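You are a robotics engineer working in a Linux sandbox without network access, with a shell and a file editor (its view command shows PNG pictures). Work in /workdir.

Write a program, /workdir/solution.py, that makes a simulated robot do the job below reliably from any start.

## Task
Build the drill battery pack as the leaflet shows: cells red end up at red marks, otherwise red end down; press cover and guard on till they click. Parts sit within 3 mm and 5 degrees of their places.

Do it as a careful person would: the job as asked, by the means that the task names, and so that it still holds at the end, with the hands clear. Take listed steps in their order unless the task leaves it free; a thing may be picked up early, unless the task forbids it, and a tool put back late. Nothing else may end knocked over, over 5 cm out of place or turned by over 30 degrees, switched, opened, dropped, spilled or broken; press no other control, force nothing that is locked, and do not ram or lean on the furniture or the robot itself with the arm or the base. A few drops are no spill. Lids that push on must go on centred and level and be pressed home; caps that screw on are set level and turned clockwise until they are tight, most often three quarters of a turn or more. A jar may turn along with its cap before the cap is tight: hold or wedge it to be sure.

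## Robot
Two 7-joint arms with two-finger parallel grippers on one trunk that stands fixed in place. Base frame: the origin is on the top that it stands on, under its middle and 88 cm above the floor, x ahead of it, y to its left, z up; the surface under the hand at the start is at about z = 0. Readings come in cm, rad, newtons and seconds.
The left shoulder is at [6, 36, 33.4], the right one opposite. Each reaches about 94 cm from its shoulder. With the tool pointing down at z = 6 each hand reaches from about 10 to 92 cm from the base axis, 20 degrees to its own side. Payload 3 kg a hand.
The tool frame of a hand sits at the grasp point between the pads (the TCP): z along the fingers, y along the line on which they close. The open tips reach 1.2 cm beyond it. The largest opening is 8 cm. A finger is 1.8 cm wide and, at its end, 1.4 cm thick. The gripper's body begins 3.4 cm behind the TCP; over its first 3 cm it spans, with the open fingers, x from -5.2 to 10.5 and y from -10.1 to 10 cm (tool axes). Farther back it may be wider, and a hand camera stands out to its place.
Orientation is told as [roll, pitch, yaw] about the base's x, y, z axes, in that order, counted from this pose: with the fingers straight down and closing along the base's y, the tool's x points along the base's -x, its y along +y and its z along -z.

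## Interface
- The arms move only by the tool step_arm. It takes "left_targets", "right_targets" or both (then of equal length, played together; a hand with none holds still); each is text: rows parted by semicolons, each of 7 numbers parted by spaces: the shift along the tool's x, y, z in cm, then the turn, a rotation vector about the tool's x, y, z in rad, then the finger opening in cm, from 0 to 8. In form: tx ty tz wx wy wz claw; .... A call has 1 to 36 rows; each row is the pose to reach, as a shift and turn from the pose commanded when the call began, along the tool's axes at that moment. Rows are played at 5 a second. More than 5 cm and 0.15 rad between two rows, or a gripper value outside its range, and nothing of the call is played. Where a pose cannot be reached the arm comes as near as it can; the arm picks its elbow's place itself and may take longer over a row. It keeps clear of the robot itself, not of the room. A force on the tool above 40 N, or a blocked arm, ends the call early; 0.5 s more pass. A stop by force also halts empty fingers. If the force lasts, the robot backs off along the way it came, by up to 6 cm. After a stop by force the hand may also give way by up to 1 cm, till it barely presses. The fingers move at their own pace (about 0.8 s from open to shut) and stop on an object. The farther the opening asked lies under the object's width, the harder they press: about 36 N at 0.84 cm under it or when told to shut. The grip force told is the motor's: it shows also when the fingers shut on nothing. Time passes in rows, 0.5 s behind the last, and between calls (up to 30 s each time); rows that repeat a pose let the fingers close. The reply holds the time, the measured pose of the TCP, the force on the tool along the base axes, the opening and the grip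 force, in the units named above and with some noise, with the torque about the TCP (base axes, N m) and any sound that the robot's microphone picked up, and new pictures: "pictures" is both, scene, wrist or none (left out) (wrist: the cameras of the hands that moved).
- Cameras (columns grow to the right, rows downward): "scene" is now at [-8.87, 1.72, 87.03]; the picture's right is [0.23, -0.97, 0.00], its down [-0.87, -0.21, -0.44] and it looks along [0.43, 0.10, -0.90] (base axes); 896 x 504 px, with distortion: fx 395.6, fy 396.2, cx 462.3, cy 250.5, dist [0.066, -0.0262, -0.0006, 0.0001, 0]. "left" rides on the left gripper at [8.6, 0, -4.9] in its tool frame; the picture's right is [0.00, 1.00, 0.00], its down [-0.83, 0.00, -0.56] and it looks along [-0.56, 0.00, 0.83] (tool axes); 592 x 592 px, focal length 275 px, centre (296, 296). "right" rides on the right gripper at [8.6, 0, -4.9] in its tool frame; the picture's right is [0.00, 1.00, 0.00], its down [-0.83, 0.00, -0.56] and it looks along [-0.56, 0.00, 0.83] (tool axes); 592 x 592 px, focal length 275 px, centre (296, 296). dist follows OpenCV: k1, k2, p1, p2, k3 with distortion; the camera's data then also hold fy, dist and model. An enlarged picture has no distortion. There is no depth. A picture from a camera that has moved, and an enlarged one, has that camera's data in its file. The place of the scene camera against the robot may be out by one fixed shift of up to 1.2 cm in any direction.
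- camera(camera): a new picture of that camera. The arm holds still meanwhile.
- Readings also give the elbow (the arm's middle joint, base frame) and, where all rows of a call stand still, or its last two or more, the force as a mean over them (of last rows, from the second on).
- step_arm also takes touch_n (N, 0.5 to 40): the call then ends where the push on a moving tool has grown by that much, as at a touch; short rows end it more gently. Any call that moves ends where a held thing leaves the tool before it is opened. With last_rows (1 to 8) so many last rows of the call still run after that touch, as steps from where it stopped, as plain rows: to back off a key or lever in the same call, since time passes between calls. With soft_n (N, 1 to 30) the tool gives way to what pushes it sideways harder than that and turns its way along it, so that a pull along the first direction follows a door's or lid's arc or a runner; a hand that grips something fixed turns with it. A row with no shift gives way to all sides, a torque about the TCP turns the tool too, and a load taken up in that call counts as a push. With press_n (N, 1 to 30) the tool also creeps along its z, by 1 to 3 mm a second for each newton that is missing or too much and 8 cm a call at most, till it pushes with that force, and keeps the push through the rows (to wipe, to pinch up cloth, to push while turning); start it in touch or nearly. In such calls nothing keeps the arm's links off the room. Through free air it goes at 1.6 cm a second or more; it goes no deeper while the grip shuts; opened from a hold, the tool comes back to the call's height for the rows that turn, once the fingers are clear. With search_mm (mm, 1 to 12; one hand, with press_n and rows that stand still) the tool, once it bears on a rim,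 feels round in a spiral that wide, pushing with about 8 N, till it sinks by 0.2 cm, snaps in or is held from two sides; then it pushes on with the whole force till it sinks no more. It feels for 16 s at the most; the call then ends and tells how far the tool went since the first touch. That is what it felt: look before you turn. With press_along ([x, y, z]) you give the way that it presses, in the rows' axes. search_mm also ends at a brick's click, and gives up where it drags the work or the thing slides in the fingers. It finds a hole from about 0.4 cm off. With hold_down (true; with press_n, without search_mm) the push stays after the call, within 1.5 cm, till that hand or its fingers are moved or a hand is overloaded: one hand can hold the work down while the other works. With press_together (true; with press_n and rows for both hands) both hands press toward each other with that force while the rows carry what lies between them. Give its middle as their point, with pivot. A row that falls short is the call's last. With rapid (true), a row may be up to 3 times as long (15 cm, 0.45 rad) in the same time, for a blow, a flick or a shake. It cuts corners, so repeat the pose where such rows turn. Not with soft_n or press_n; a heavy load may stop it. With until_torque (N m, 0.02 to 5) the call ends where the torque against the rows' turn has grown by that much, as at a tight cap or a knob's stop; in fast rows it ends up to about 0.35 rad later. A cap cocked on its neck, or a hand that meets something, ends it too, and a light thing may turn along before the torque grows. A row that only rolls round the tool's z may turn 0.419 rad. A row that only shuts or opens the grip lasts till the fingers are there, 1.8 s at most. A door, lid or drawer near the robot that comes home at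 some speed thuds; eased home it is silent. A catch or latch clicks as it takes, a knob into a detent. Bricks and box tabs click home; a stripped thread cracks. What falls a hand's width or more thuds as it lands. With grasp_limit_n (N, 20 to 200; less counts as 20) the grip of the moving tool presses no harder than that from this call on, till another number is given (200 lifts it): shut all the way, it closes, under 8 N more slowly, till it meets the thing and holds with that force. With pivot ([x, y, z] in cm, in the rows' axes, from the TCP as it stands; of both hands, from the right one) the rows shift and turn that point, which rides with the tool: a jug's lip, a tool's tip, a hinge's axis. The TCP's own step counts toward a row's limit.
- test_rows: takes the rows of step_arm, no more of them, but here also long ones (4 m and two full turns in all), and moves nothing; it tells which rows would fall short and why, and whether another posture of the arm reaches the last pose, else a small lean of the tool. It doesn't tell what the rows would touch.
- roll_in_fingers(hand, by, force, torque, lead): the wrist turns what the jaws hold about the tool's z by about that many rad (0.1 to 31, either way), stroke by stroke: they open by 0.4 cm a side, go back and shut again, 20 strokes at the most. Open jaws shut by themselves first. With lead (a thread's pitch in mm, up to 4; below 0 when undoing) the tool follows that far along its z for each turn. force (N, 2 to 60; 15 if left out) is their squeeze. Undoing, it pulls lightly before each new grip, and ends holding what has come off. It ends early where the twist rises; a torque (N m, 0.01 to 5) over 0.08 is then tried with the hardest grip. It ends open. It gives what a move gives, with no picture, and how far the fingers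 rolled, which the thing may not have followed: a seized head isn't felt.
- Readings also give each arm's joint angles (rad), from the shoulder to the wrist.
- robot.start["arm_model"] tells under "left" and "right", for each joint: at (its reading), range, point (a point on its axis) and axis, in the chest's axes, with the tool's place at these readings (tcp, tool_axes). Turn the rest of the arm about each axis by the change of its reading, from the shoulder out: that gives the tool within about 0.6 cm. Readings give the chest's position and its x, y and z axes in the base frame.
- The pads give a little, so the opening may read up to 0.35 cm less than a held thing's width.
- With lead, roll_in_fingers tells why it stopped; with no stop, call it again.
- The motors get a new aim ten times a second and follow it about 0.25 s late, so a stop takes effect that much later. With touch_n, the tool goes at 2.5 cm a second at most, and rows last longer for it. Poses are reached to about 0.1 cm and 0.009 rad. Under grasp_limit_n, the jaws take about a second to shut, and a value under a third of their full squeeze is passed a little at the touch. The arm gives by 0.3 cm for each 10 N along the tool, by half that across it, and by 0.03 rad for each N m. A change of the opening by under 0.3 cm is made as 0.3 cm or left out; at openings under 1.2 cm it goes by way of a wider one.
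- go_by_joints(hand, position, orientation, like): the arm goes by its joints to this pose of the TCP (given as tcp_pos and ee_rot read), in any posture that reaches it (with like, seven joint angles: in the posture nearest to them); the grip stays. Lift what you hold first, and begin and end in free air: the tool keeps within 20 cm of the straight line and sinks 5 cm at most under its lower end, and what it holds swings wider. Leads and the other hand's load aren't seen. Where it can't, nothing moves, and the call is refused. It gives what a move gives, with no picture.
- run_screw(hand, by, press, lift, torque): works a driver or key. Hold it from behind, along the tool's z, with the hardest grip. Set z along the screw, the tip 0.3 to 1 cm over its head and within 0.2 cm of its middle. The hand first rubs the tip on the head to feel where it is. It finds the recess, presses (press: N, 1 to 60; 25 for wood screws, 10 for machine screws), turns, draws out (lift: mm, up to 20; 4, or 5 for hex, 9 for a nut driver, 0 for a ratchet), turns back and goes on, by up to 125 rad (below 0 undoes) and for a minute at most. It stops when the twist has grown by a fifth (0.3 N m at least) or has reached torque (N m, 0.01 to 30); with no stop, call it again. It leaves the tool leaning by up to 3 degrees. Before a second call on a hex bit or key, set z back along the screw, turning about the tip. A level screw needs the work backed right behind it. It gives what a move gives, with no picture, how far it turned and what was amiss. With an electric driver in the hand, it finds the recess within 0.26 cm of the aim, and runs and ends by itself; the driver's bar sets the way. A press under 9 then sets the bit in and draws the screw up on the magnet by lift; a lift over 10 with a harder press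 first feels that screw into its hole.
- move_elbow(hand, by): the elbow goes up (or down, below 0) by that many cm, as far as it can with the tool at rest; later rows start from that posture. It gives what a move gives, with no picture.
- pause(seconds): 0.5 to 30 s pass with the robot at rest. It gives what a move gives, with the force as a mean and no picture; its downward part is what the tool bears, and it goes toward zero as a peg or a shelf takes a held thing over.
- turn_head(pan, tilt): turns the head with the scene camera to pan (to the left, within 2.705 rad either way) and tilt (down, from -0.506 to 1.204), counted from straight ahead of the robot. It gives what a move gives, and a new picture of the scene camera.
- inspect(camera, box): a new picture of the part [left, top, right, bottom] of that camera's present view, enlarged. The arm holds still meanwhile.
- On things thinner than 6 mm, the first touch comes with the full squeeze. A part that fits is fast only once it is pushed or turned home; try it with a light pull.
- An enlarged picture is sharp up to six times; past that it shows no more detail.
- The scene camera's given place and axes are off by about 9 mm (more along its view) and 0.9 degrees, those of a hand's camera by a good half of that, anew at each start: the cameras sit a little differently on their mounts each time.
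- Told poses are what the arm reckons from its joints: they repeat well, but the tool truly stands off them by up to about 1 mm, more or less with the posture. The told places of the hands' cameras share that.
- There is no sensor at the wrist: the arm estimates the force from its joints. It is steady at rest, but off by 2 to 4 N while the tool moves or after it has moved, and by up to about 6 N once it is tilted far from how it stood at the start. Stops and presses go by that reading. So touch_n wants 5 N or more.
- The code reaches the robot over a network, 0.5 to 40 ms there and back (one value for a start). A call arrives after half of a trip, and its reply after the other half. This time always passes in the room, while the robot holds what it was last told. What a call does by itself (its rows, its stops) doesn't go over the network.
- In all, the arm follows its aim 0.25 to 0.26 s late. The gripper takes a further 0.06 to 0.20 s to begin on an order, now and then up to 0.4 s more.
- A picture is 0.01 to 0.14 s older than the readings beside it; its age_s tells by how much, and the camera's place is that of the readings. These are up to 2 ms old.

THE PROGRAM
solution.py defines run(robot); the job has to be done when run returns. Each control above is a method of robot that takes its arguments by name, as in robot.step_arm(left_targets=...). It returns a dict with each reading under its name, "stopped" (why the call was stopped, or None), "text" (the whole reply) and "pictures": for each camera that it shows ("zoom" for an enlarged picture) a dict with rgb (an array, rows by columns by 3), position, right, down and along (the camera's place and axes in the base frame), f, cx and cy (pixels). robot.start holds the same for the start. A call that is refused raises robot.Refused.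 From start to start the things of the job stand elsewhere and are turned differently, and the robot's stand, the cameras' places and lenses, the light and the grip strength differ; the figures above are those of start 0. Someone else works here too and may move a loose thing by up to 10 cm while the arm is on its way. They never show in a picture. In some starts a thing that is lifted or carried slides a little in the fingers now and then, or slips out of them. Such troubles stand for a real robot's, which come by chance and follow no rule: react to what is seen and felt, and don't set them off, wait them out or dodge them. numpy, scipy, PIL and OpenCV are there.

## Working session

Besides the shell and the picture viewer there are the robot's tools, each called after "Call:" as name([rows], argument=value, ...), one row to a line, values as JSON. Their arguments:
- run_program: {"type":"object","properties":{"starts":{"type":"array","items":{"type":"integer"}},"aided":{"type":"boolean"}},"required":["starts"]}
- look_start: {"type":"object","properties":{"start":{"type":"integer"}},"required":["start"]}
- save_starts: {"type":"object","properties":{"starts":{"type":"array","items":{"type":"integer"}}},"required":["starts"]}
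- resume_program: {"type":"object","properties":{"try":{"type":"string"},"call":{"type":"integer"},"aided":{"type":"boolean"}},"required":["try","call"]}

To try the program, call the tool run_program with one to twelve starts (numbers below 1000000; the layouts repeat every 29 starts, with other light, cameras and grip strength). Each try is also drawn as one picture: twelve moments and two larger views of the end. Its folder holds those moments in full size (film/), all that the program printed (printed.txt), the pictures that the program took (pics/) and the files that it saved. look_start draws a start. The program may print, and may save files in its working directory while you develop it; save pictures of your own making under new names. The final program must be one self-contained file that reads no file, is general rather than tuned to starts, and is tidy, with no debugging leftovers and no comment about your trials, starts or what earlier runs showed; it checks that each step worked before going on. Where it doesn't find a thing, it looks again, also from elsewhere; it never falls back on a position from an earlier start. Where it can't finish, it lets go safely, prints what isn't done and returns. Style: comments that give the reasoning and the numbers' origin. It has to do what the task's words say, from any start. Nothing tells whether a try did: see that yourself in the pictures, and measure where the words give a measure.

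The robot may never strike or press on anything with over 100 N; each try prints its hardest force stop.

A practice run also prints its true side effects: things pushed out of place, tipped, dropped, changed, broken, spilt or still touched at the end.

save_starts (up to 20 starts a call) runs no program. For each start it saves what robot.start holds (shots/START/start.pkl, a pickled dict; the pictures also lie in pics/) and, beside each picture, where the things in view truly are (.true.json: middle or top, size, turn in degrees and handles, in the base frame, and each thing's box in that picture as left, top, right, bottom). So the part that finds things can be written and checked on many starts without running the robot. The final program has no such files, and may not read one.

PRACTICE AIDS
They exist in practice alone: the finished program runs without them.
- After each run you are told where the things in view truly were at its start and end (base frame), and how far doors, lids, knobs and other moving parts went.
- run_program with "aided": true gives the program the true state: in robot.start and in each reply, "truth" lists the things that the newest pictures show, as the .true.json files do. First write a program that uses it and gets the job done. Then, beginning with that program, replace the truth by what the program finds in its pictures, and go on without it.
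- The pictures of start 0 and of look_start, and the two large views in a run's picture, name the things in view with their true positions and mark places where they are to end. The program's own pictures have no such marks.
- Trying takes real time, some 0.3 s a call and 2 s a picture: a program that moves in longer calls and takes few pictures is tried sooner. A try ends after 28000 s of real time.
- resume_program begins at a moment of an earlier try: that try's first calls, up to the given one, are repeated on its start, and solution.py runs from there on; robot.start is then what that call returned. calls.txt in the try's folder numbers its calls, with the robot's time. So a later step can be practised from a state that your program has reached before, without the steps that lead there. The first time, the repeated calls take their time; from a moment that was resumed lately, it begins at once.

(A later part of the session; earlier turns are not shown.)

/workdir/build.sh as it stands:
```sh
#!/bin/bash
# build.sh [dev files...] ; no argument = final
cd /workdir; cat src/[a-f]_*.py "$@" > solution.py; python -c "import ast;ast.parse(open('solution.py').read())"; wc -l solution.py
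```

```bash
cd /workdir && cat src/f_job.py
```

```text
# ---------------------------------------------------------------- the job

# Heights of the parts' frames in the finished pack, over the case's top face.
SEATS = {'cell': 0.15, 'plate': 2.3, 'cover': -1.1, 'guard': 6.1}
# How far over its seat a part is measured in the hand: clear of the pack even if it has slid and tipped.
HOVERS = {'cell': 6, 'plate': 5, 'cover': 11, 'guard': 3}
# A part that stops higher than this over its seat has caught on a rim.
CAUGHT = {'cell': 0.5, 'plate': 0.35, 'cover': 0.9, 'guard': 0.9}
TOUCH = 8                           # N; the force reading wanders by up to 4 N while the tool moves
CLEAR = 16                          # at this height the hand is over all parts, and still under the shoulders

# Where the hands look from: x and y from the case's middle, z, yaw, pitch. Close-ups of the case
# from three sides calibrate the camera; wide views from both long sides of the board show the parts,
# and slanting ones from its two ends show how high the things behind it are.
FIRST_LOOKS = {'left': [(38, 19, 28, 0, 0.4), (38, 5, 34, 0, 0.4), (38, 32, 38, 0, 0.4)],
               'right': [(36, 2, 30, 0, 0.3), (36, -15, 34, 0, 0.3), (36, 20, 34, 0, 0.3)]}
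CLOSE_UPS = {'left': [(9, -5, 17, 0, 0.5), (6, -6, 20, -PI / 2, 0), (7, -3, 20, -PI, 0)],
             'right': [(6, -7, 14, 0, 0.6), (3.6, 0.4, 16, PI / 2, 0), (-0.8, 0, 16, PI, 0)]}
WIDE_VIEWS = {'left': [(13, 24, 34, -PI, 0.1), (10, 34, 38, -0.7 * PI, 0.2), (8, 28, 36, 0, 0.4), (1, 27, 46, 0, 0.45)],
              'right': [(13, 13, 30, PI, 0.1), (11.5, -5, 30, PI, 0), (10, -26, 30, 0.8 * PI, 0), (0, -22, 38, 0, 0.45),
                        (-2, 8, 38, 0, 0.45)]}
TOP_VIEW = (6, 0, 20, 0, 0.6)       # at this pitch the camera looks straight down


class Lost(Trouble):
    """A part is not where it was thought to be."""


class Job:
    def __init__(self, robot):
        self.robot = robot
        self.arms = self.right, self.left = Arm(robot, 'right'), Arm(robot, 'left')
        self.scene, self.red_up = None, {}              # red_up tells each pocket's mark, by (column, row)
        self.avoid = []                                 # grips that went wrong
        self.unclicked = []                             # parts that are in place but have not clicked

    def other(self, arm):
        return self.left if arm is self.right else self.right

    # -- getting about

    def glide(self, arm, *goals, **options):
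        arrived = arm.glide(*goals, **options)
        self.check_load(arm)
        return arrived

    def check_load(self, arm):
        if arm.load and arm.opening < arm.hold.width - 0.7:
            part, arm.load = arm.load, None
            raise Lost(f'the {part.kind} slipped out of the {arm.side} hand')

    def outfit(self, arm):
        """Points on a hand and on its load, which may have slid, in the tool frame."""
        if not arm.load:
            return np.r_[HAND_POINTS, finger_points(arm.grip)]
        load = apply(arm.hold.frame, skin(arm.load.kind, 0.8))
        return np.r_[HAND_POINTS, finger_points(arm.hold.width), load + (0, 0, 1.5)]

    def way_up(self, arm, height):
        """The poses by which a hand gets to a height: up over the parts, away from the bases, and on."""
        low, porch = max(arm.aim[2, 3], CLEAR), arm.porch(arm.aim)
        return at_height(arm.aim, low), at_height(porch, low), at_height(porch, max(low, height))

    def swing_over(self, arm, goal, joints=None):
        """Lifts the hand and swings it above the goal at the lowest clear height; returns whether there is one."""
        other, points = self.other(arm), self.outfit(arm)
        chart = Chart(self.scene, [arm.load, other.load]) if self.scene else None
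        beside = cKDTree(apply(other.tool, self.outfit(other)))

        def clear(first, last, needed):
            path = np.linspace(first, last, 3 + int(14 * abs(last - first).max()))
            tools = arm.forward(path)[0]
            swept = apply_all(tools, points)
            under_way = np.linalg.norm(tools[:, None, :2, 3] - tools[[0, -1], :2, 3], axis=2).min(1) > 12
            return (not (swept[under_way, :, 0] > FAR_SIDE).any()
                    and (not chart or min(chart.room(swept).min(), chart.room(arm.link_points(path)).min() + 3) >= needed)
                    and beside.query(swept.reshape(-1, 3), distance_upper_bound=2)[0].min() > 2)

        refused, low, porch = set(), max(goal[2, 3], CLEAR), arm.porch(goal)
        for needed, height in product((4, 2), (CLEAR, 22, 30, 40)):
            way, end = self.way_up(arm, height), at_height(porch, max(low, height))
            rising = length(way[-1] - arm.aim) > 0.3
            first, last = arm.posture(way[-1], arm.joints) if rising else arm.joints, arm.posture(end, joints)
            if first is None or last is None or height in refused or not clear(first, last, needed):
                continue
            if rising and not arm.can_glide(*way):
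                continue
            arm.parked = False
            if rising and not self.glide(arm, *way, pace=4):
                raise Trouble(f'the {arm.side} hand was stopped on its way up')
            if not clear(arm.joints, last, needed):     # the arm has chosen another posture than was foreseen
                continue
            arrived = arm.swing(end, last)
            self.check_load(arm)
            if arrived and length(porch - goal) > 0.3:
                arrived = self.glide(arm, at_height(porch, low), at_height(goal, low))
            if arrived:
                return True
            if arrived is not None:
                raise Lost(f'the {arm.side} hand was stopped on its way')
            refused.add(height)
        return False

    def slant_up(self, arm):
        """Rises aslant, in the clearest direction, where the robot's own body bars the way straight up."""
        if not self.scene or arm.can_glide(*self.way_up(arm, 30)):
            return
        chart, points = Chart(self.scene, [arm.load]), self.outfit(arm)
        ends = [shift(*6 * way[:2, 0], rise) @ arm.aim for rise in (8, 3) for way in spun(np.eye(4), 8)]
        rooms = [chart.room(apply_all(np.linspace(arm.aim, end, 9)[1:], points), 0).min() for end in ends]
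        for room, end in sorted(zip(rooms, ends), key=lambda pair: -pair[0]):
            if room and arm.can_glide(end, at_height(end, max(30, end[2, 3]))):
                self.glide(arm, end, pace=1, touch_n=TOUCH)
                return

    def travel(self, arm, goal, joints=None):
        """Brings the hand above the goal. Where one swing would go too wide, it does its turning close to the robot."""
        hub = 34, 0.45 * arm.pivots[0, 1], 38
        stops = [(pose(hub, arm.aim[:3, :3]), arm.joints), (pose(hub, goal[:3, :3]), joints), (pose(hub, DOWN), None)]
        while not self.swing_over(arm, goal, joints):
            if not stops:                               # a straight line always stays narrow, so the next try starts better
                self.slant_up(arm)
                self.glide(arm, *self.way_up(arm, 30), pose(hub, arm.aim[:3, :3]))
                arm.raise_elbow()
                raise Trouble(f'the {arm.side} hand has no clear way')
            self.swing_over(arm, *stops.pop(0))

    def park(self, arm):
        """Takes an arm high up and out to its own side."""
        if not arm.parked:
            self.travel(arm, tool_pose((28, 1.55 * arm.pivots[0, 1], 48)))
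            arm.parked = True

    # -- looking

    def visit(self, arm, spot, origin, lift=0):
        """Goes to a looking place; returns whether it could."""
        x, y, z, yaw, pitch = spot
        self.park(self.other(arm))
        try:
            self.travel(arm, tool_pose((origin[0] + x, origin[1] + y, z + lift), yaw, pitch))
        except Trouble:
            return False
        return True

    def calibrate(self, arm, lift):
        """Finds the case, and from it the camera's mount and white balance. Returns the wide views taken.

        The close-ups give the mount's place. Its roll shows best in the wide views, which lie far apart.
        """
        for spot in FIRST_LOOKS[arm.side]:
            if arm.case is None and self.visit(arm, spot, (0, 0), lift):
                first = arm.look()
                arm.case = find_case(first, (spot[0] - 6, spot[1]), 30)
        if arm.case is None:
            raise Trouble('the case is nowhere to be seen')
        sightings, misses = [], []

        def sight(view):
            rough = find_case(view, arm.case[:2, 3], 10)
            if rough is not None:
                seen, share = fit_part([view], 'case', rough, [1, 1, 1, 0.1, 0.1, 0.1], (0.5, 0.25, 0.12, 0.08))
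                if share > 0.7:
                    sightings.append((view, inverse(view.frame) @ seen))
                    arm.case, miss = calibrate(arm.camera, sightings)
                    misses.append(miss)
            return view

        sight(first)
        close = [sight(arm.look(apply(arm.case, block((-9, 9), (-5, 5), (0, 0), 20))))
                 for spot in CLOSE_UPS[arm.side] if self.visit(arm, spot, arm.case[:2, 3], lift)]
        wide = [first] + [sight(view) for view in self.look_around(arm, lift)]
        if len(close) < 2 or len(sightings) < 4 or misses[-1] > 0.12:
            raise Trouble(f'the {arm.side} camera could not be calibrated')
        colours = mark_colours(close, arm.case)
        self.red_up = {pocket: green < 0.6 * red for pocket, (red, green, _) in colours.items()}
        white = np.median([colour for pocket, colour in colours.items() if not self.red_up[pocket]], axis=0)
        arm.camera.balance = np.float32(white.mean() / white)
        return wide

    def look_around(self, arm, lift):
        return [arm.look() for spot in WIDE_VIEWS[arm.side] if self.visit(arm, spot, arm.case[:2, 3], lift)]

    def survey(self, lift):
        """The first look at everything. The start pictures count too."""
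        for arm in self.arms:
            arm.case, arm.camera = None, Camera()
        views = [arm.view(self.robot.start['pictures'][arm.side]) for arm in self.arms
                 if length(arm.tool[:3, 3] - self.robot.start[arm.side + '_tcp_pos']) < 0.01]
        for arm in self.arms:                           # straight back, away from the machines
            if arm.aim[0, 3] > 40:
                arm.glide(shift(x=38 - arm.aim[0, 3]) @ arm.aim, pace=4)
        for arm in (self.left, self.right):
            views += self.calibrate(arm, lift)
        self.scene = Scene(self.right.case)
        self.find_parts(views, [])

    def find_parts(self, views, known):
        """Finds the loose parts anew, other than the known ones; returns whether none is missing."""
        scene = self.scene
        scene.parts = list(known)
        for kind, count in COUNTS.items():
            scene.find(views, kind, count - sum(part.kind == kind for part in [*scene.packed.values(), *known]))
        scene.carve(views)
        return len(scene.parts) + len(scene.packed) == sum(COUNTS.values())

    def check_cells(self):
        """Sees from above which pockets are filled rightly, and returns the cells that are upside down."""
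        arm, wrong = self.right, []
        if not self.visit(arm, TOP_VIEW, arm.case[:2, 3]):
            raise Trouble('the case cannot be looked into')
        views = [arm.look(apply(arm.case, block((-9, 9), (-5, 5), (0, 3), 20)))]
        for pocket, red_up in self.red_up.items():
            seat = self.seats(pocket)[0]
            upright = shift(*seat[:3, 3])
            # Each end shows its colour in a ring between its contact and its rim. Blur takes up to half of the thin green one.
            green, red = (shown(views, apply(upright, ring((radius + CELL_R) / 2, CELL_HALF)), colour) > 0.3
                          for radius, colour in zip(CONTACT_R, ('green', 'red')))
            contact = apply(upright, ring(0.25, CELL_HALF))
            if (red or green) and shown(views, contact, 'grey') - shown(views, contact, 'dark') < 0.5:
                continue                                # a dropped cell lies across the pocket and hides it
            self.scene.packed.pop(pocket, None)
            if red if red_up else green:
                self.scene.packed[pocket] = Part('cell', seat)
            elif red or green:
                wrong.append(Part('cell', seat @ turn(x=PI)))
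        return wrong

    def look_again(self, failures):
        """A new survey, from a little higher each time. The second arm joins in if a part is missing or trouble lasts."""
        wrong = [] if 'plate' in self.scene.packed else self.check_cells()
        views = []
        for arm in self.arms:
            views += self.look_around(arm, 2 * (failures - 1))
            if self.find_parts(views, wrong) and failures < 2:
                break

    def find_held(self, viewer, holder):
        """Measures where the holder's part sits in its fingers, for it may have slid and tipped.

        Returns whether the part could be made out.
        """
        kind, tool, held = holder.load.kind, holder.tool, holder.hold.frame
        points = apply(tool @ held, skin(kind, 0.8))
        view = viewer.look(np.r_[points + 1, points - (1, 1, 2)])
        reaches, axes = (0.6, 0.3, 0.15, 0.08), tool[:3, :3]
        if kind == 'guard':
            # It is too small to show how far it has tipped, so it only passes if it has not moved.
            # From so near, glare and shade change its colour too much to go by.
            best = fit_part([view], kind, tool @ held, [0.15, 0.05, 0.15, 0.005, 0.01, 0.005], reaches[1:], axes, coloured=False)
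            found = best[1] > (0.8 if viewer is holder else 0.5)        # from the other hand, a finger hides one side
        else:
            # Pads that hold it well leave it free only to move along their faces. Mostly it has not moved at all.
            fits = [fit_part([view], kind, tool @ held, [0.5, 0.08, 0.5, 0.01, 0.2, 0.01], reaches[first:], axes) for first in (2, 0)]
            best = fits[int(fits[1][1] > fits[0][1] + 0.02)]
            for sag, across, pivot, along in product((0, 0.15, -0.15), (0, 0.7, -0.7), (0, 0.25, -0.25), (0, 0.7, 1.4)):
                if best[1] < 0.75:
                    guess = tool @ turn(x=sag, y=pivot) @ shift(across, 0, along) @ held
                    fit = fit_part([view], kind, guess, [0.5, 0.3, 0.5, 0.1, 0.2, 0.03], reaches, axes)
                    best = max(best, fit, key=lambda each: each[1])
            found = best[1] > 0.5
        if found:
            holder.hold = holder.hold._replace(frame=inverse(tool) @ best[0])
        return found

    # -- taking and leaving

    def reach(self, part, stand):
        """Looks at a part from just above, in case it has been moved, and brings the fingers down beside it.

        Returns the hold that they will have.
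        """
        arm, hold = stand.arm, stand.hold
        self.park(self.other(arm))
        self.travel(arm, shift(z=6) @ stand.tool, stand.joints)
< truncated lines 278-359 >
... not self.find_held(taker, giver):
            taker.glide(take.tool @ shift(z=-7))
            raise Trouble(f'the {part.kind} cannot be made out in the {giver.side} hand')
        tool = giver.tool @ giver.hold.frame @ inverse(planned) @ take.tool
        try:
            if not taker.glide(tool @ shift(z=-3), tool, pace=0.6, hold=1, touch_n=TOUCH):
                raise Trouble('the taking hand touched something')
            self.grasp(taker, part, take.hold)
        except Trouble:
            taker.glide(tool @ shift(z=-7))
            raise
        self.let_go(giver, giver.aim @ shift(z=-7), WIDE)
        self.park(giver)

    def stand_for(self, arm, goals):
        """The best stand for setting the load down at one of the goals."""
        # The last 0.3 cm are left to touch, so fingertips that come a little low are no obstacle.
        stand = best_stand(arm, arm.hold, shift(z=0.3) @ np.array(goals), arm.hold.width + NARROW / 2, Chart(self.scene, [arm.load]))
        if not stand.arm:
            raise Trouble(f'the {arm.side} hand has no room to set the {arm.load.kind} down')
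        return stand._replace(tool=shift(z=-0.3) @ stand.tool)

    def hover(self, arm, above):
        if not self.glide(arm, at_height(above, max(arm.aim[2, 3], above[2, 3])), above):
            raise Trouble(f'the {arm.side} hand did not get the {arm.load.kind} above its place')

    def bring_above(self, arm, goals):
        """Carries the load over the best of the goals and returns the tool's pose for setting it exactly there."""
        kind, trim = arm.load.kind, arm.case @ inverse(self.scene.case)     # each arm has its own small errors of place
        self.park(self.other(arm))
        stand = self.stand_for(arm, goals)
        self.travel(arm, shift(z=HOVERS[kind]) @ stand.tool, stand.joints)
        for _ in range(3):                              # a part that hangs loosely tips again when it is righted
            self.hover(arm, shift(z=HOVERS[kind]) @ trim @ stand.tool)
            if not self.find_held(arm, arm):
                raise Trouble(f'the {kind} cannot be made out in the {arm.side} hand')
            last, stand = stand, self.stand_for(arm, [stand.tool @ stand.hold.frame])
            if length(between(last.tool, stand.tool) * (1, 1, 1, 8, 8, 8)) < 0.6:
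                return trim @ stand.tool
        raise Trouble(f'the {kind} does not stay put in the {arm.side} hand')

    def lower(self, arm, tool):
        """Lowers the load to a pose of the tool, or until it touches; returns how far above it stopped."""
        self.glide(arm, at_height(tool, arm.aim[2, 3] - 0.5), shift(z=-0.15) @ tool, pace=0.45, touch_n=TOUCH)
        return arm.tool[2, 3] - tool[2, 3]

    def set_aside(self, arm, goals):
        """Sets the load down on bare wood, by touch."""
        part = arm.load
        self.park(self.other(arm))
        try:
            stand = self.stand_for(arm, goals)
        except Trouble:                                 # it has slid into an awkward hold, and the wood will right it
            arm.hold = arm.first_hold
            stand = self.stand_for(arm, goals)
        self.travel(arm, shift(z=5) @ stand.tool, stand.joints)
        self.hover(arm, shift(z=5) @ stand.tool)
        if self.lower(arm, stand.tool) > 2.5:           # more than any slide accounts for
            raise Lost(f'the {part.kind} met something before it was down')
        self.let_go(arm, shift(z=5) @ arm.aim, WIDE)
        part.frame = stand.tool @ arm.hold.frame
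        if part.kind == 'guard' and part.frame[2, 2] > 0:
            spot = part.frame[:2, 3]
            part.frame = shift(*spot, BOARD_TOP * self.scene.inside(BOARD, spot)) @ turn(z=heading(part.frame))

    def seats(self, step):
        """The poses of a part that finish a step."""
        case = self.scene.case
        if step in self.red_up:
            column, row = step
            return spun(case @ shift(column * PITCH, row * ROW, SEATS['cell']) @ turn(x=0 if self.red_up[step] else PI), 4)
        if step == 'guard':
            return spun(case @ shift(TOWER_X, 0, SEATS[step]), 2)
        return [case @ shift(z=SEATS[step])]

    def fit_in(self, arm, step):
        """Lowers the load into its seat by touch, feeling for the way in where it catches."""
        part, clicks = arm.load, arm.clicks
        for _ in range(3):
            tool = self.bring_above(arm, self.seats(step))
            if self.lower(arm, tool) > CAUGHT[part.kind]:
                arm.push(10, 3, search_mm=3)
                self.check_load(arm)
            if arm.tool[2, 3] - tool[2, 3] < CAUGHT[part.kind]:
                break
        else:
            raise Trouble(f'the {part.kind} does not go in')
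        fast = step in ('cover', 'guard') and self.press_home(arm, clicks)
        self.let_go(arm, at_height(arm.aim, max(CLEAR, arm.aim[2, 3] + 6)), NARROW)
        if part.kind != 'cell' and not fast:            # the cells are looked at together
            self.confirm(arm, part)
        self.scene.parts.remove(part)
        self.scene.packed[step] = Part(part.kind, self.seats(step)[0])
        if step in ('cover', 'guard') and not fast:
            self.unclicked.append(step)
            self.press_on_top(step)

    def press_home(self, arm, clicks):
        """Presses harder and harder until there is one more click than so many; returns whether there is."""
        for force in (20, 30, 30):
            if arm.clicks == clicks:
                arm.push(force, 8)
        if arm.clicks == clicks:                        # 30 N is the most to be asked for; each further mm adds 3 N
            arm.glide(shift(z=-0.25) @ arm.aim, pace=0.05, hold=3)
        arm.push(3, 8)                                  # else the hand would spring down when it lets go
        return arm.clicks > clicks

    def press_on_top(self, kind):
        """Presses a part home with shut fingertips, which cannot slide along it as a grip can."""
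        x, top = (-1, COVER_TOP) if kind == 'cover' else (0, GUARD_TOP)     # beside the cover's chimney
        spot = self.scene.packed[kind].frame @ tool_pose((x, 0, top + TIP + 3))
        chart = Chart(self.scene)
        stand = min((best_stand(arm, Hold(np.eye(4), 0, 0, 0), spun(spot, 4), 0, chart) for arm in self.arms),
                    key=lambda each: each.cost)
        if not stand.arm:
            raise Trouble(f'no hand can press on the {kind}')
        arm, clicks = stand.arm, stand.arm.clicks
        self.park(self.other(arm))
        self.travel(arm, stand.tool, stand.joints)
        arm.set_grip(0)
        fast = arm.glide(stand.tool) and self.lower(arm, shift(z=-3) @ stand.tool) < 1.5 and self.press_home(arm, clicks)
        arm.glide(shift(z=3) @ stand.tool)
        if not fast:
            raise Trouble(f'the {kind} does not click')
        self.unclicked.remove(kind)

    def confirm(self, arm, part):
        """Looks whether a part that has been let go sits at its place, rather than on a pin or a rim."""
        seat, view = arm.case @ inverse(self.scene.case) @ self.seats(part.kind)[0], arm.look()
        frame, share = seat, 0.0
        for rise, lean in ((0, 0), (1, 0), (0.5, 0.07), (0.5, -0.07), (2, 0)):
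            if share < 0.7:
                fit = fit_part([view], part.kind, seat @ shift(z=rise) @ turn(y=lean), [0.3, 0.3, 0.3, 0.05, 0.05, 0.05],
                               (0.6, 0.3, 0.15, 0.1))
                frame, share = max((frame, share), fit, key=lambda each: each[1])
        if share < 0.5 and shown([view], apply(seat, probes(part.kind, -0.3)), SHAPES[part.kind][0][5]) < 0.3:
            raise Lost(f'the {part.kind} is not on the pack')
        if share > 0.6 and length(between(seat, frame) * (1, 1, 1, 5, 5, 5)) > CAUGHT[part.kind] + 0.15:
            part.frame = frame
            raise Trouble(f'the {part.kind} sits askew')

    # -- the steps

    def fetch(self, route):
        """Takes a route's part into the hand that is to set it down, and returns that arm."""
        _, part, pick, place = route
        self.avoid.append((pick.arm.side, pick.tool))
        self.grasp(pick.arm, part, self.reach(part, pick))
        self.draw_out(pick.arm)
        if place.arm is not pick.arm:
            self.hand_over(pick.arm)
        self.avoid.pop()
        return place.arm

    def plan(self, scene, parts, step, limit=WORST_COST):
        """The best route for a step, or None; and the free spots, if it first leads to one of those.

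        Only the guard is easier to take for such a detour, as any grip will do for it then.
        """
        direct = best_route(self.arms, scene, parts, self.seats(step), self.avoid, limit)
        limit = (direct.cost if direct else limit) - DETOUR_COST
        if limit > 0 and (step == 'guard' or not direct):
            spots = free_spots(self.arms, scene, parts[0])
            aside = best_route(self.arms, scene, parts, spots, self.avoid, limit, exact=False)
            if aside:
                return aside._replace(cost=aside.cost + DETOUR_COST), spots
        return direct, None

    def plan_shove(self, parts, step):
        """The shove that opens the best route for a step, or None."""
        best, limit = None, WORST_COST
        for part in parts:
            frame = part.frame
            for stand, move in shoves(self.arms, self.scene, part, self.avoid):
                part.frame = shift(*move) @ frame
                route, _ = self.plan(self.scene, [part], step, limit - stand.cost)
                part.frame = frame
                if route:
                    best, limit = (part, stand, move), stand.cost + route.cost
        return best

    def move_out(self, part, spots, limit=WORST_COST):
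        """Takes a part to one of the spots, if that costs less than the limit."""
        route = best_route(self.arms, self.scene, [part], spots, self.avoid, limit, exact=False)
        if route:
            self.set_aside(self.fetch(route), spots)

    def free_tucked(self):
        """Moves out what lies under something, for the hand needs the room over the empty case to draw it back."""
        chart = Chart(self.scene, self.scene.parts)
        for part in self.scene.parts:
            points = apply(part.frame, skin(part.kind, 0.8))
            if headroom(points, points[:, 2].max() + 2, chart) < 3 and not self.scene.inside(JIG, part.frame[:3, 3]):
                self.move_out(part, free_spots(self.arms, self.scene, part, anyhow=True))

    def free_guard(self):
        """Moves the guard to an open spot beforehand, if the covered pack would stand in the hand's way."""
        for guard in [part for part in self.scene.parts if part.kind == 'guard']:
            later = copy(self.scene)
            later.packed = {**later.packed, 'cover': Part('cover', self.seats('cover')[0])}
            spots = free_spots(self.arms, later, guard)
            later.parts = [guard]
            route, _ = self.plan(later, [guard], 'guard')
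            self.move_out(guard, spots, (route.cost if route else WORST_COST) - DETOUR_COST - 1)    # it has to gain something

    def do(self, step):
        """Puts one part into the pack. One that lies awkwardly is first shoved aside or set down better."""
        kind = 'cell' if step in self.red_up else step
        for _ in range(5):
            parts = [part for part in self.scene.parts if part.kind == kind]
            if not parts:
                raise Lost(f'there is no {kind} to be seen')
            parts = [part for part in parts if self.scene.inside(JIG, part.frame[:3, 3], -1)] or parts  # those are in the way
            route, spots = self.plan(self.scene, parts, step)
            shove = not route and self.plan_shove(parts, step)      # the last resort, for the part may turn instead of moving
            if shove:
                self.shove(*shove)
            elif not route:
                raise Lost(f'no hand can take the {kind}')
            elif spots:
                self.set_aside(self.fetch(route), spots)
            else:
                return self.fit_in(self.fetch(route), step)
        raise Trouble(f'the {kind} cannot be brought to the pack')

    def steps_left(self):
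        """The leaflet's steps that are not done: back row, front row, plate, cover, guard."""
        back = int(np.sign(self.scene.case[0, 1]))      # the row that is farther from the robot
        steps = [(column, row) for row in (back, -back) for column in range(-2, 3)] + ['plate', 'cover', 'guard']
        return [step for step in steps if step not in self.scene.packed]

    def build(self):
        """Works through the steps. After a trouble, what is held is put down and what is lost is looked for."""
        failures, lost = 0, False
        for _ in range(60):                             # the 13 steps, with plenty of repeats
            try:
                if not self.scene:
                    self.survey(2 * failures)
                for arm in self.arms:
                    if arm.load:
                        self.set_aside(arm, free_spots(self.arms, self.scene, arm.load, anyhow=True))
                if lost:
                    self.look_again(failures)
                    lost = False
                if not self.scene.packed and failures < 4:
                    self.free_tucked()
                if self.steps_left()[0] == 'plate':
                    if self.check_cells() or self.steps_left()[0] != 'plate':
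                        raise Lost('a cell is not in its pocket as marked')
                    if failures < 4:
                        self.free_guard()
                self.do(self.steps_left()[0])
                failures = 0
            except (Trouble, self.robot.Refused) as trouble:
                failures, lost = failures + 1, bool(self.scene) and (lost or isinstance(trouble, Lost))
                print(f'Trouble: {trouble}.')
            if failures == 8 or self.scene and not self.steps_left():
                break

    def withdraw(self, arm):
        """Leaves the hand empty and clear. A part that is still held goes down on whatever is under it."""
        try:
            if arm.load:
                start = arm.aim
                self.lower(arm, at_height(start, TIP))
                self.let_go(arm, start, WIDE)
            self.park(arm)
        except (Trouble, self.robot.Refused) as trouble:
            print(f'Trouble: {trouble}.')

    def report(self):
        if not self.scene:
            return 'Not done: the whole pack.'
        left = self.steps_left()
        cells = sum(step in self.red_up for step in left)
        missing = ([f'{cells} of the cells'] * (cells > 0) + [f'the {step}' for step in left[cells:]]
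                   + [f"the {kind}'s click" for kind in self.unclicked])
        return f"Not done: {', '.join(missing)}." if missing else 'The pack is built.'


def run(robot):
    job = Job(robot)
    job.build()
    for arm in job.arms:
        job.withdraw(arm)
    print(job.report())
```

```bash
cd /workdir && sed -n 272,365p src/f_job.py
```

```text
        Returns the hold that they will have.
        """
        arm, hold = stand.arm, stand.hold
        self.park(self.other(arm))
        self.travel(arm, shift(z=6) @ stand.tool, stand.joints)
        arm.grip = hold.opening
        if not arm.glide(shift(z=6) @ stand.tool, hold=1):
            raise Trouble(f'the {arm.side} hand did not get above the {part.kind}')
        view = arm.look()
        frame, share = self.scene.refit(view, part)
        if share < 0.5 or length(frame[:3, 3] - part.frame[:3, 3]) > 1.5:
            raise Lost(f'the {part.kind} is not where it was')
        exact = frame @ inverse(part.frame) @ stand.tool
        back = (stand.tool - exact)[:3, 3]              # where room is tight, the pads may be up to 0.4 off instead
        part.frame = frame
        self.scene.carve([view])
        chart = Chart(self.scene)
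        for slack in np.linspace(0, back * min(1, 0.4 / max(length(back), 0.01)), 4):
            stand = best_stand(arm, hold, [shift(*slack) @ exact @ hold.frame], arm.grip, chart)
            if stand.arm:
                break
        if not stand.arm or not arm.can_glide(shift(z=5) @ stand.tool, stand.tool):
            raise Trouble(f'there is no room to take the {part.kind} this way')
        if not arm.glide(shift(z=5) @ stand.tool, stand.tool, pace=1, hold=1, touch_n=TOUCH):
            raise Lost(f'the {arm.side} hand touched something on its way to the {part.kind}')
        x, _, z = between(stand.tool, exact)[:3]        # along y the fingers bring it to the middle
        return hold._replace(frame=shift(x, 0, z) @ hold.frame)

    def shove(self, part, stand, move):
        """Pushes a part aside, slowly so that it does not roll on."""
        arm = stand.arm
        self.avoid.append((arm.side, stand.tool))
        self.reach(part, stand)
        start, way = arm.aim, unit(move)
        arm.glide(shift(*move + way * RUN_UP) @ start, pace=0.25, hold=1, touch_n=TOUCH)
        part.frame = shift(*way * max((arm.tool - start)[:3, 3] @ way - RUN_UP, 0)) @ part.frame
        if not arm.glide(shift(*-way) @ arm.aim, shift(*-way) @ shift(z=6) @ arm.aim, pace=1):
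            raise Lost(f'the {arm.side} hand did not get clear of the {part.kind}')
        self.avoid.pop()

    def grasp(self, arm, part, hold):
        arm.set_grip(0)
        over = 0.2                                      # the pads give, so the opening reads low rather than high
        if part.kind == 'guard' and hold.gap >= LOOSE:  # it may stay askew, up to its diagonal, and slip square later
            hold, over = hold._replace(width=2 * min(GUARD_HALF)), 1.6
        elif part.kind == 'guard' and abs(arm.opening - hold.width) > 0.22:
            # Its sides differ by only 0.4, so the fingers tell better than a picture which they have.
            hold = hold._replace(frame=hold.frame @ turn(z=PI / 2), width=2 * sum(GUARD_HALF) - hold.width)
        if not -0.4 < arm.opening - hold.width < over:
            arm.set_grip(hold.opening)
            raise Lost(f'the {arm.side} hand did not get hold of the {part.kind}')
        arm.load, arm.hold, arm.first_hold = part, hold, hold

    def draw_out(self, arm):
        """Takes the load out sideways where it cannot go straight up."""
        raised = shift(z=BOARD_TOP + 0.3) @ arm.aim
        move = sidestep(raised, arm.hold, arm.load.kind, Chart(self.scene, [arm.load]))
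        if move.any() and not self.glide(arm, raised, shift(*move) @ raised, pace=0.5, touch_n=TOUCH):
            raise Trouble(f'the {arm.load.kind} touched something on its way out')

    def let_go(self, arm, retreat, gap):
        part, arm.load = arm.load, None
        part.frame = arm.tool @ arm.hold.frame
        arm.set_grip(max(arm.hold.width, arm.opening) + gap)
        if not arm.glide(retreat, pace=2):
            raise Lost(f'the {arm.side} hand did not get clear of the {part.kind}')

    def hand_over(self, giver):
        """Passes a part to the other hand, which takes it by its free end."""
        taker, part = self.other(giver), giver.load
        for give, take in meetings(giver, taker, Chart(self.scene, [part]))[:8]:
            try:
                self.park(taker)
                self.travel(giver, give.tool, give.joints)
                self.travel(taker, take.tool @ shift(z=-7), take.joints)
                break
            except Lost:
                raise
            except Trouble:
                continue
        else:
            raise Trouble('the hands cannot meet')
        taker.grip = take.hold.opening
        if not (self.glide(giver, give.tool) and taker.glide(take.tool @ shift(z=-5), hold=1)):
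            raise Trouble('the hands did not meet')
        planned = give.tool @ giver.hold.frame
        if not self.find_held(taker, giver):
            taker.glide(take.tool @ shift(z=-7))
            raise Trouble(f'the {part.kind} cannot be made out in the {giver.side} hand')
        tool = giver.tool @ giver.hold.frame @ inverse(planned) @ take.tool
        try:
            if not taker.glide(tool @ shift(z=-3), tool, pace=0.6, hold=1, touch_n=TOUCH):
                raise Trouble('the taking hand touched something')
```

```bash
cd /workdir && (timeout 560 python t_plan.py 0 2 30 32 34 35 36 37 38 39 40 42 43 48 > tmp/p1.txt 2>&1 &) ; timeout 560 python t_plan.py 49 51 52 55 56 57 60 84 89 113 118 119 124 136 > tmp/p2.txt 2>&1; sleep 5; cat tmp/p1.txt tmp/p2.txt | grep -v -- '-- 0s'
```

```text
0 43s
   7.7 cell (43,17) R c0.6 tilt0.65 yaw133 -> L c2.8 tilt0.00 yaw-90 meet 11 1.7 [1s]
   13.9 cell (32,51 lying) L c5.0 tilt0.32 yaw97 gap8.0 -> R c2.2 tilt0.00 yaw-90 meet 8 0.8 [3s]
   -- 21s
   9.7 guard (42,5) R c3.9 tilt0.45 yaw141 -> R c0.0 tilt0.45 yaw0 [9s]
     aside at [33.6 -8.5  0.9] z [ 0. -0.  1.]
2 34s
   11.5 cell (46,15 lying) L c4.1 tilt0.40 yaw-2 gap8.0 -> L c0.5 tilt0.40 yaw-90 SIDE [-3.3 -1.4  0. ] [13s]
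     aside at [ 29.2 -25.    1.1] z [-0. -1.  0.]
   7.5 cell (29,45) L c1.5 tilt0.65 yaw-32 -> R c1.9 tilt0.00 yaw-90 meet 18 1.6 [1s]
   8.9 cell (47,46 lying) L c2.0 tilt0.25 yaw23 gap2.6 -> R c1.3 tilt0.00 yaw-90 meet 8 1.1 [1s]
   -- 8s
   6.4 guard (24,41) L c3.4 tilt0.75 yaw18 -> L c0.7 tilt0.75 yaw-0 [5s]
1 7s
   -- 1s
3 21s
   13.3 guard (44,14 lying) L c5.8 tilt0.45 yaw14 gap2.6 -> L c1.3 tilt0.45 yaw-90 SIDE [-2.2  0.9  0. ] [11s]
     aside at [ 30.7 -25.    0. ] z [0. 0. 1.]
   4.7 cell (32,45) L c1.3 tilt0.45 yaw-14 -> L c2.6 tilt0.45 yaw-90 [1s]
   -- 1s
5 22s
   6.6 cell (28,44) L c2.4 tilt0.65 yaw-30 -> L c2.5 tilt0.65 yaw-90 [0s]
   -- 8s
   7.7 guard (44,44 lying) L c1.3 tilt0.25 yaw13 gap2.6 -> L c0.2 tilt0.25 yaw0 [7s]
     aside at [ 27.7 -10.    0.9] z [ 0. -0.  1.]
6 17s
   6.2 cell (29,46) L c1.9 tilt0.65 yaw-28 -> L c2.6 tilt0.65 yaw-90 [0s]
   -- 6s
   5.8 guard (43,21) R c2.0 tilt0.65 yaw177 -> R c0.7 tilt0.65 yaw0 [5s]
7 12s
   -- 3s
   4.1 guard (24,17) R c1.7 tilt0.00 yaw92 -> R c0.0 tilt0.00 yaw-0 [4s]
8 21s
   13.6 cell (29,47 lying) R c4.7 tilt0.45 yaw79 gap8.0 -> L c0.0 tilt0.00 yaw-45 meet 9 1.4 [15s]
     aside at [24.8 -9.   3. ] z [0. 0. 1.]
   -- 1s
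9 11s
   6.7 cell (32,45) L c1.4 tilt0.45 yaw-46 -> R c1.9 tilt0.00 yaw-90 meet 15 1.7 [1s]
   -- 2s
   4.5 plate (21,-11) R c3.5 tilt0.40 yaw55 -> R c0.2 tilt0.45 yaw90 [1s]
   4.8 guard (43,39 lying) L c0.9 tilt0.11 yaw-1 -> L c0.4 tilt0.35 yaw0 [1s]
     aside at [32.2 -8.5  0.9] z [-0.  0.  1.]
10 17s
   7.6 cell (31,41 lying) R c1.6 tilt0.40 yaw90 -> R c1.4 tilt1.17 yaw-0 [11s]
     aside at [27.7 25.   3. ] z [-0.  0. -1.]
   -- 1s
11 14s
   9.5 cell (35,47 lying) L c4.3 tilt0.33 yaw86 -> R c1.3 tilt0.00 yaw-90 meet 7 1.3 [2s]
   -- 3s
13 56s
   7.7 cell (37,51 lying) L c1.7 tilt0.36 yaw89 -> R c0.3 tilt0.00 yaw-45 meet 7 0.7 [10s]
     aside at [36.5 17.   3. ] z [0. 0. 1.]
   14.2 cell (30,51 lying) L c5.8 tilt0.45 yaw111 gap2.6 -> R c1.3 tilt0.00 yaw-90 meet 10 0.8 SIDE [-0.8 -0.8  0. ] [3s]
   -- 11s
   13.8 guard (43,17) R c9.7 tilt0.65 yaw-155 -> R c0.1 tilt0.65 yaw0 SIDE [-1.4  3.3  0. ] [22s]
14 65s
   4.2 cell (35,49) L c1.2 tilt0.25 yaw-14 -> L c2.8 tilt0.25 yaw-90 [1s]
   7.2 cell (29,49) L c1.1 tilt0.65 yaw-45 -> R c1.9 tilt0.00 yaw-90 meet 10 1.7 [1s]
   9.3 cell (46,42 lying) L c1.9 tilt0.26 yaw-3 -> R c2.2 tilt0.00 yaw-90 meet 8 0.8 [1s]
   -- 35s
   16.4 guard (21,30 lying) R c9.1 tilt0.45 yaw151 gap2.6 -> R c0.5 tilt0.45 yaw90 [19s]
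     aside at [36.5 -5.5  0.9] z [ 0. -0.  1.]
19 66s
   5.5 cell (37,52 lying) L c2.8 tilt0.45 yaw90 -> L c0.6 tilt0.44 yaw-90 SIDE [3.6 0.  0. ] [14s]
     aside at [ 29.2 -25.    1.1] z [ 0. -1.  0.]
   -- 27s
   11.0 guard (22,37) L c8.1 tilt0.75 yaw33 -> L c0.7 tilt0.75 yaw0 [18s]
20 27s
   15.5 guard (44,15 lying) R c5.3 tilt0.45 yaw-22 gap2.6 -> R c2.0 tilt0.45 yaw-90 SIDE [-2.5 -2.5  0. ] [14s]
     aside at [ 29.3 -25.    0. ] z [ 0. -0.  1.]
   12.8 cell (46,41 lying) L c4.3 tilt0.08 yaw158 gap2.6 -> R c1.0 tilt0.00 yaw-90 meet 10 0.7 [4s]
   -- 1s
22 27s
   9.0 guard (43,9) R c1.9 tilt0.65 yaw150 -> R c1.6 tilt0.65 yaw-180 [22s]
     aside at [46.9 35.   0. ] z [-0.  0.  1.]
23 32s
   7.2 cell (30,49) L c1.1 tilt0.65 yaw-15 -> R c1.9 tilt0.00 yaw-90 meet 27 1.7 [0s]
   5.3 cell (44,21) R c1.4 tilt0.45 yaw105 -> R c3.0 tilt0.45 yaw-90 [0s]
   7.5 guard (41,14) L c2.6 tilt0.45 yaw-148 gap8.0 -> L c0.1 tilt0.45 yaw-90 [25s]
     aside at [ 29.2 -17.5   0.9] z [-0. -0.  1.]
26 50s
   11.3 cell (45,15 lying) R c4.6 tilt0.33 yaw2 gap8.0 -> R c0.5 tilt0.32 yaw0 SIDE [-3.6  0.   0. ] [19s]
     aside at [36.5  9.5  2. ] z [1. 0. 0.]
   7.0 cell (32,45) L c1.0 tilt0.65 yaw-61 -> R c1.9 tilt0.00 yaw-90 meet 23 1.7 [1s]
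   7.6 guard (23,26) R c1.8 tilt0.25 yaw158 gap8.0 -> R c1.6 tilt0.25 yaw0 [23s]
     aside at [46.8 33.5  0. ] z [-0. -0.  1.]
27 42s
   4.6 cell (32,45) L c1.3 tilt0.45 yaw-31 -> L c2.5 tilt0.45 yaw-90 [1s]
   -- 22s
   12.6 guard (19,28 lying) R c5.6 tilt0.45 yaw170 gap2.6 -> R c0.2 tilt0.45 yaw-180 [12s]
     aside at [32.2 -8.6  0.9] z [0. 0. 1.]
28 56s
   4.4 cell (32,45) L c3.1 tilt0.25 yaw-14 -> L c1.0 tilt0.25 yaw-90 [0s]
   -- 28s
   16.9 guard (21,31 lying) R c5.9 tilt0.53 yaw-162 gap2.6 -> R c0.5 tilt0.53 yaw-180 [20s]
     aside at [32.2 -8.5  0.9] z [-0. -0.  1.]
2 49s
   10.6 cell (46,15 lying) L c3.7 tilt0.36 yaw-1 gap8.0 -> L c0.2 tilt0.36 yaw-90 SIDE [-3.3 -1.4  0. ] [23s]
     aside at [ 29.2 -26.5   1.1] z [ 0. -1.  0.]
   6.6 cell (29,45) L c1.4 tilt0.65 yaw-30 -> R c1.0 tilt0.00 yaw-90 meet 13 1.6 [1s]
   9.5 cell (47,46 lying) L c2.7 tilt0.15 yaw23 gap2.6 -> R c1.3 tilt0.00 yaw-90 meet 5 0.7 [2s]
   -- 8s
   6.4 guard (24,41) L c3.4 tilt0.75 yaw18 -> L c0.7 tilt0.75 yaw0 [8s]
26 66s
   11.4 cell (45,15 lying) R c3.8 tilt0.37 yaw2 gap8.0 -> R c1.3 tilt0.36 yaw0 SIDE [-3.6  0.   0. ] [21s]
     aside at [36.5  9.5  2. ] z [1. 0. 0.]
   7.4 guard (23,26) R c1.8 tilt0.35 yaw157 gap8.0 -> R c1.1 tilt0.35 yaw0 [34s]
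     aside at [46.8 33.5  0. ] z [-0. -0.  1.]
2 48s
   10.9 cell (46,15 lying) L c3.7 tilt0.36 yaw-1 gap8.0 -> L c0.5 tilt0.36 yaw-90 SIDE [-3.3 -1.4  0. ] [21s]
     aside at [ 29.2 -26.4   1.1] z [ 0. -1.  0.]
   7.2 cell (29,45) L c1.2 tilt0.65 yaw-16 -> R c1.9 tilt0.00 yaw-90 meet 23 1.6 [1s]
   9.9 cell (47,46 lying) L c2.0 tilt0.25 yaw23 gap2.6 -> R c2.2 tilt0.00 yaw-90 meet 7 1.0 [1s]
   -- 8s
   6.0 guard (24,41) L c3.0 tilt0.75 yaw18 -> L c0.7 tilt0.75 yaw0 [6s]
26 61s
   11.4 cell (45,15 lying) R c4.6 tilt0.33 yaw1 gap8.0 -> R c0.5 tilt0.32 yaw-0 SIDE [-3.6  0.   0. ] [22s]
     aside at [36.6  9.5  2. ] z [ 1. -0.  0.]
   6.6 cell (32,45) L c0.6 tilt0.65 yaw-44 -> R c1.9 tilt0.00 yaw-90 meet 11 1.7 [1s]
   7.6 guard (24,26) R c2.7 tilt0.25 yaw146 gap2.6 -> R c1.6 tilt0.25 yaw-0 [32s]
     aside at [46.9 33.5  0. ] z [0. 0. 1.]
2 45s
   11.6 cell (46,15 lying) R c3.8 tilt0.36 yaw-2 gap8.0 -> R c1.2 tilt0.36 yaw45 SIDE [-3.3 -1.4  0. ] [20s]
     aside at [38.  12.5  2. ] z [0.71 0.71 0.  ]
   8.8 cell (47,46 lying) L c1.9 tilt0.25 yaw24 gap2.6 -> R c1.3 tilt0.00 yaw-90 meet 8 1.2 [1s]
   -- 7s
   6.0 guard (24,41) L c3.1 tilt0.75 yaw18 -> L c0.7 tilt0.75 yaw0 [6s]
3 26s
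   10.9 guard (44,14 lying) L c3.7 tilt0.35 yaw20 gap2.6 -> L c0.2 tilt0.35 yaw-90 SIDE [-2.2  0.9  0. ] [15s]
     aside at [ 29.1 -26.4   0. ] z [-0. -0.  1.]
   4.8 cell (32,45) L c3.6 tilt0.25 yaw-15 -> L c0.9 tilt0.25 yaw-90 [1s]
   -- 1s
```

```bash
cd /workdir && ./build.sh src/dev_hooks.py
```

```text
2036 solution.py
```

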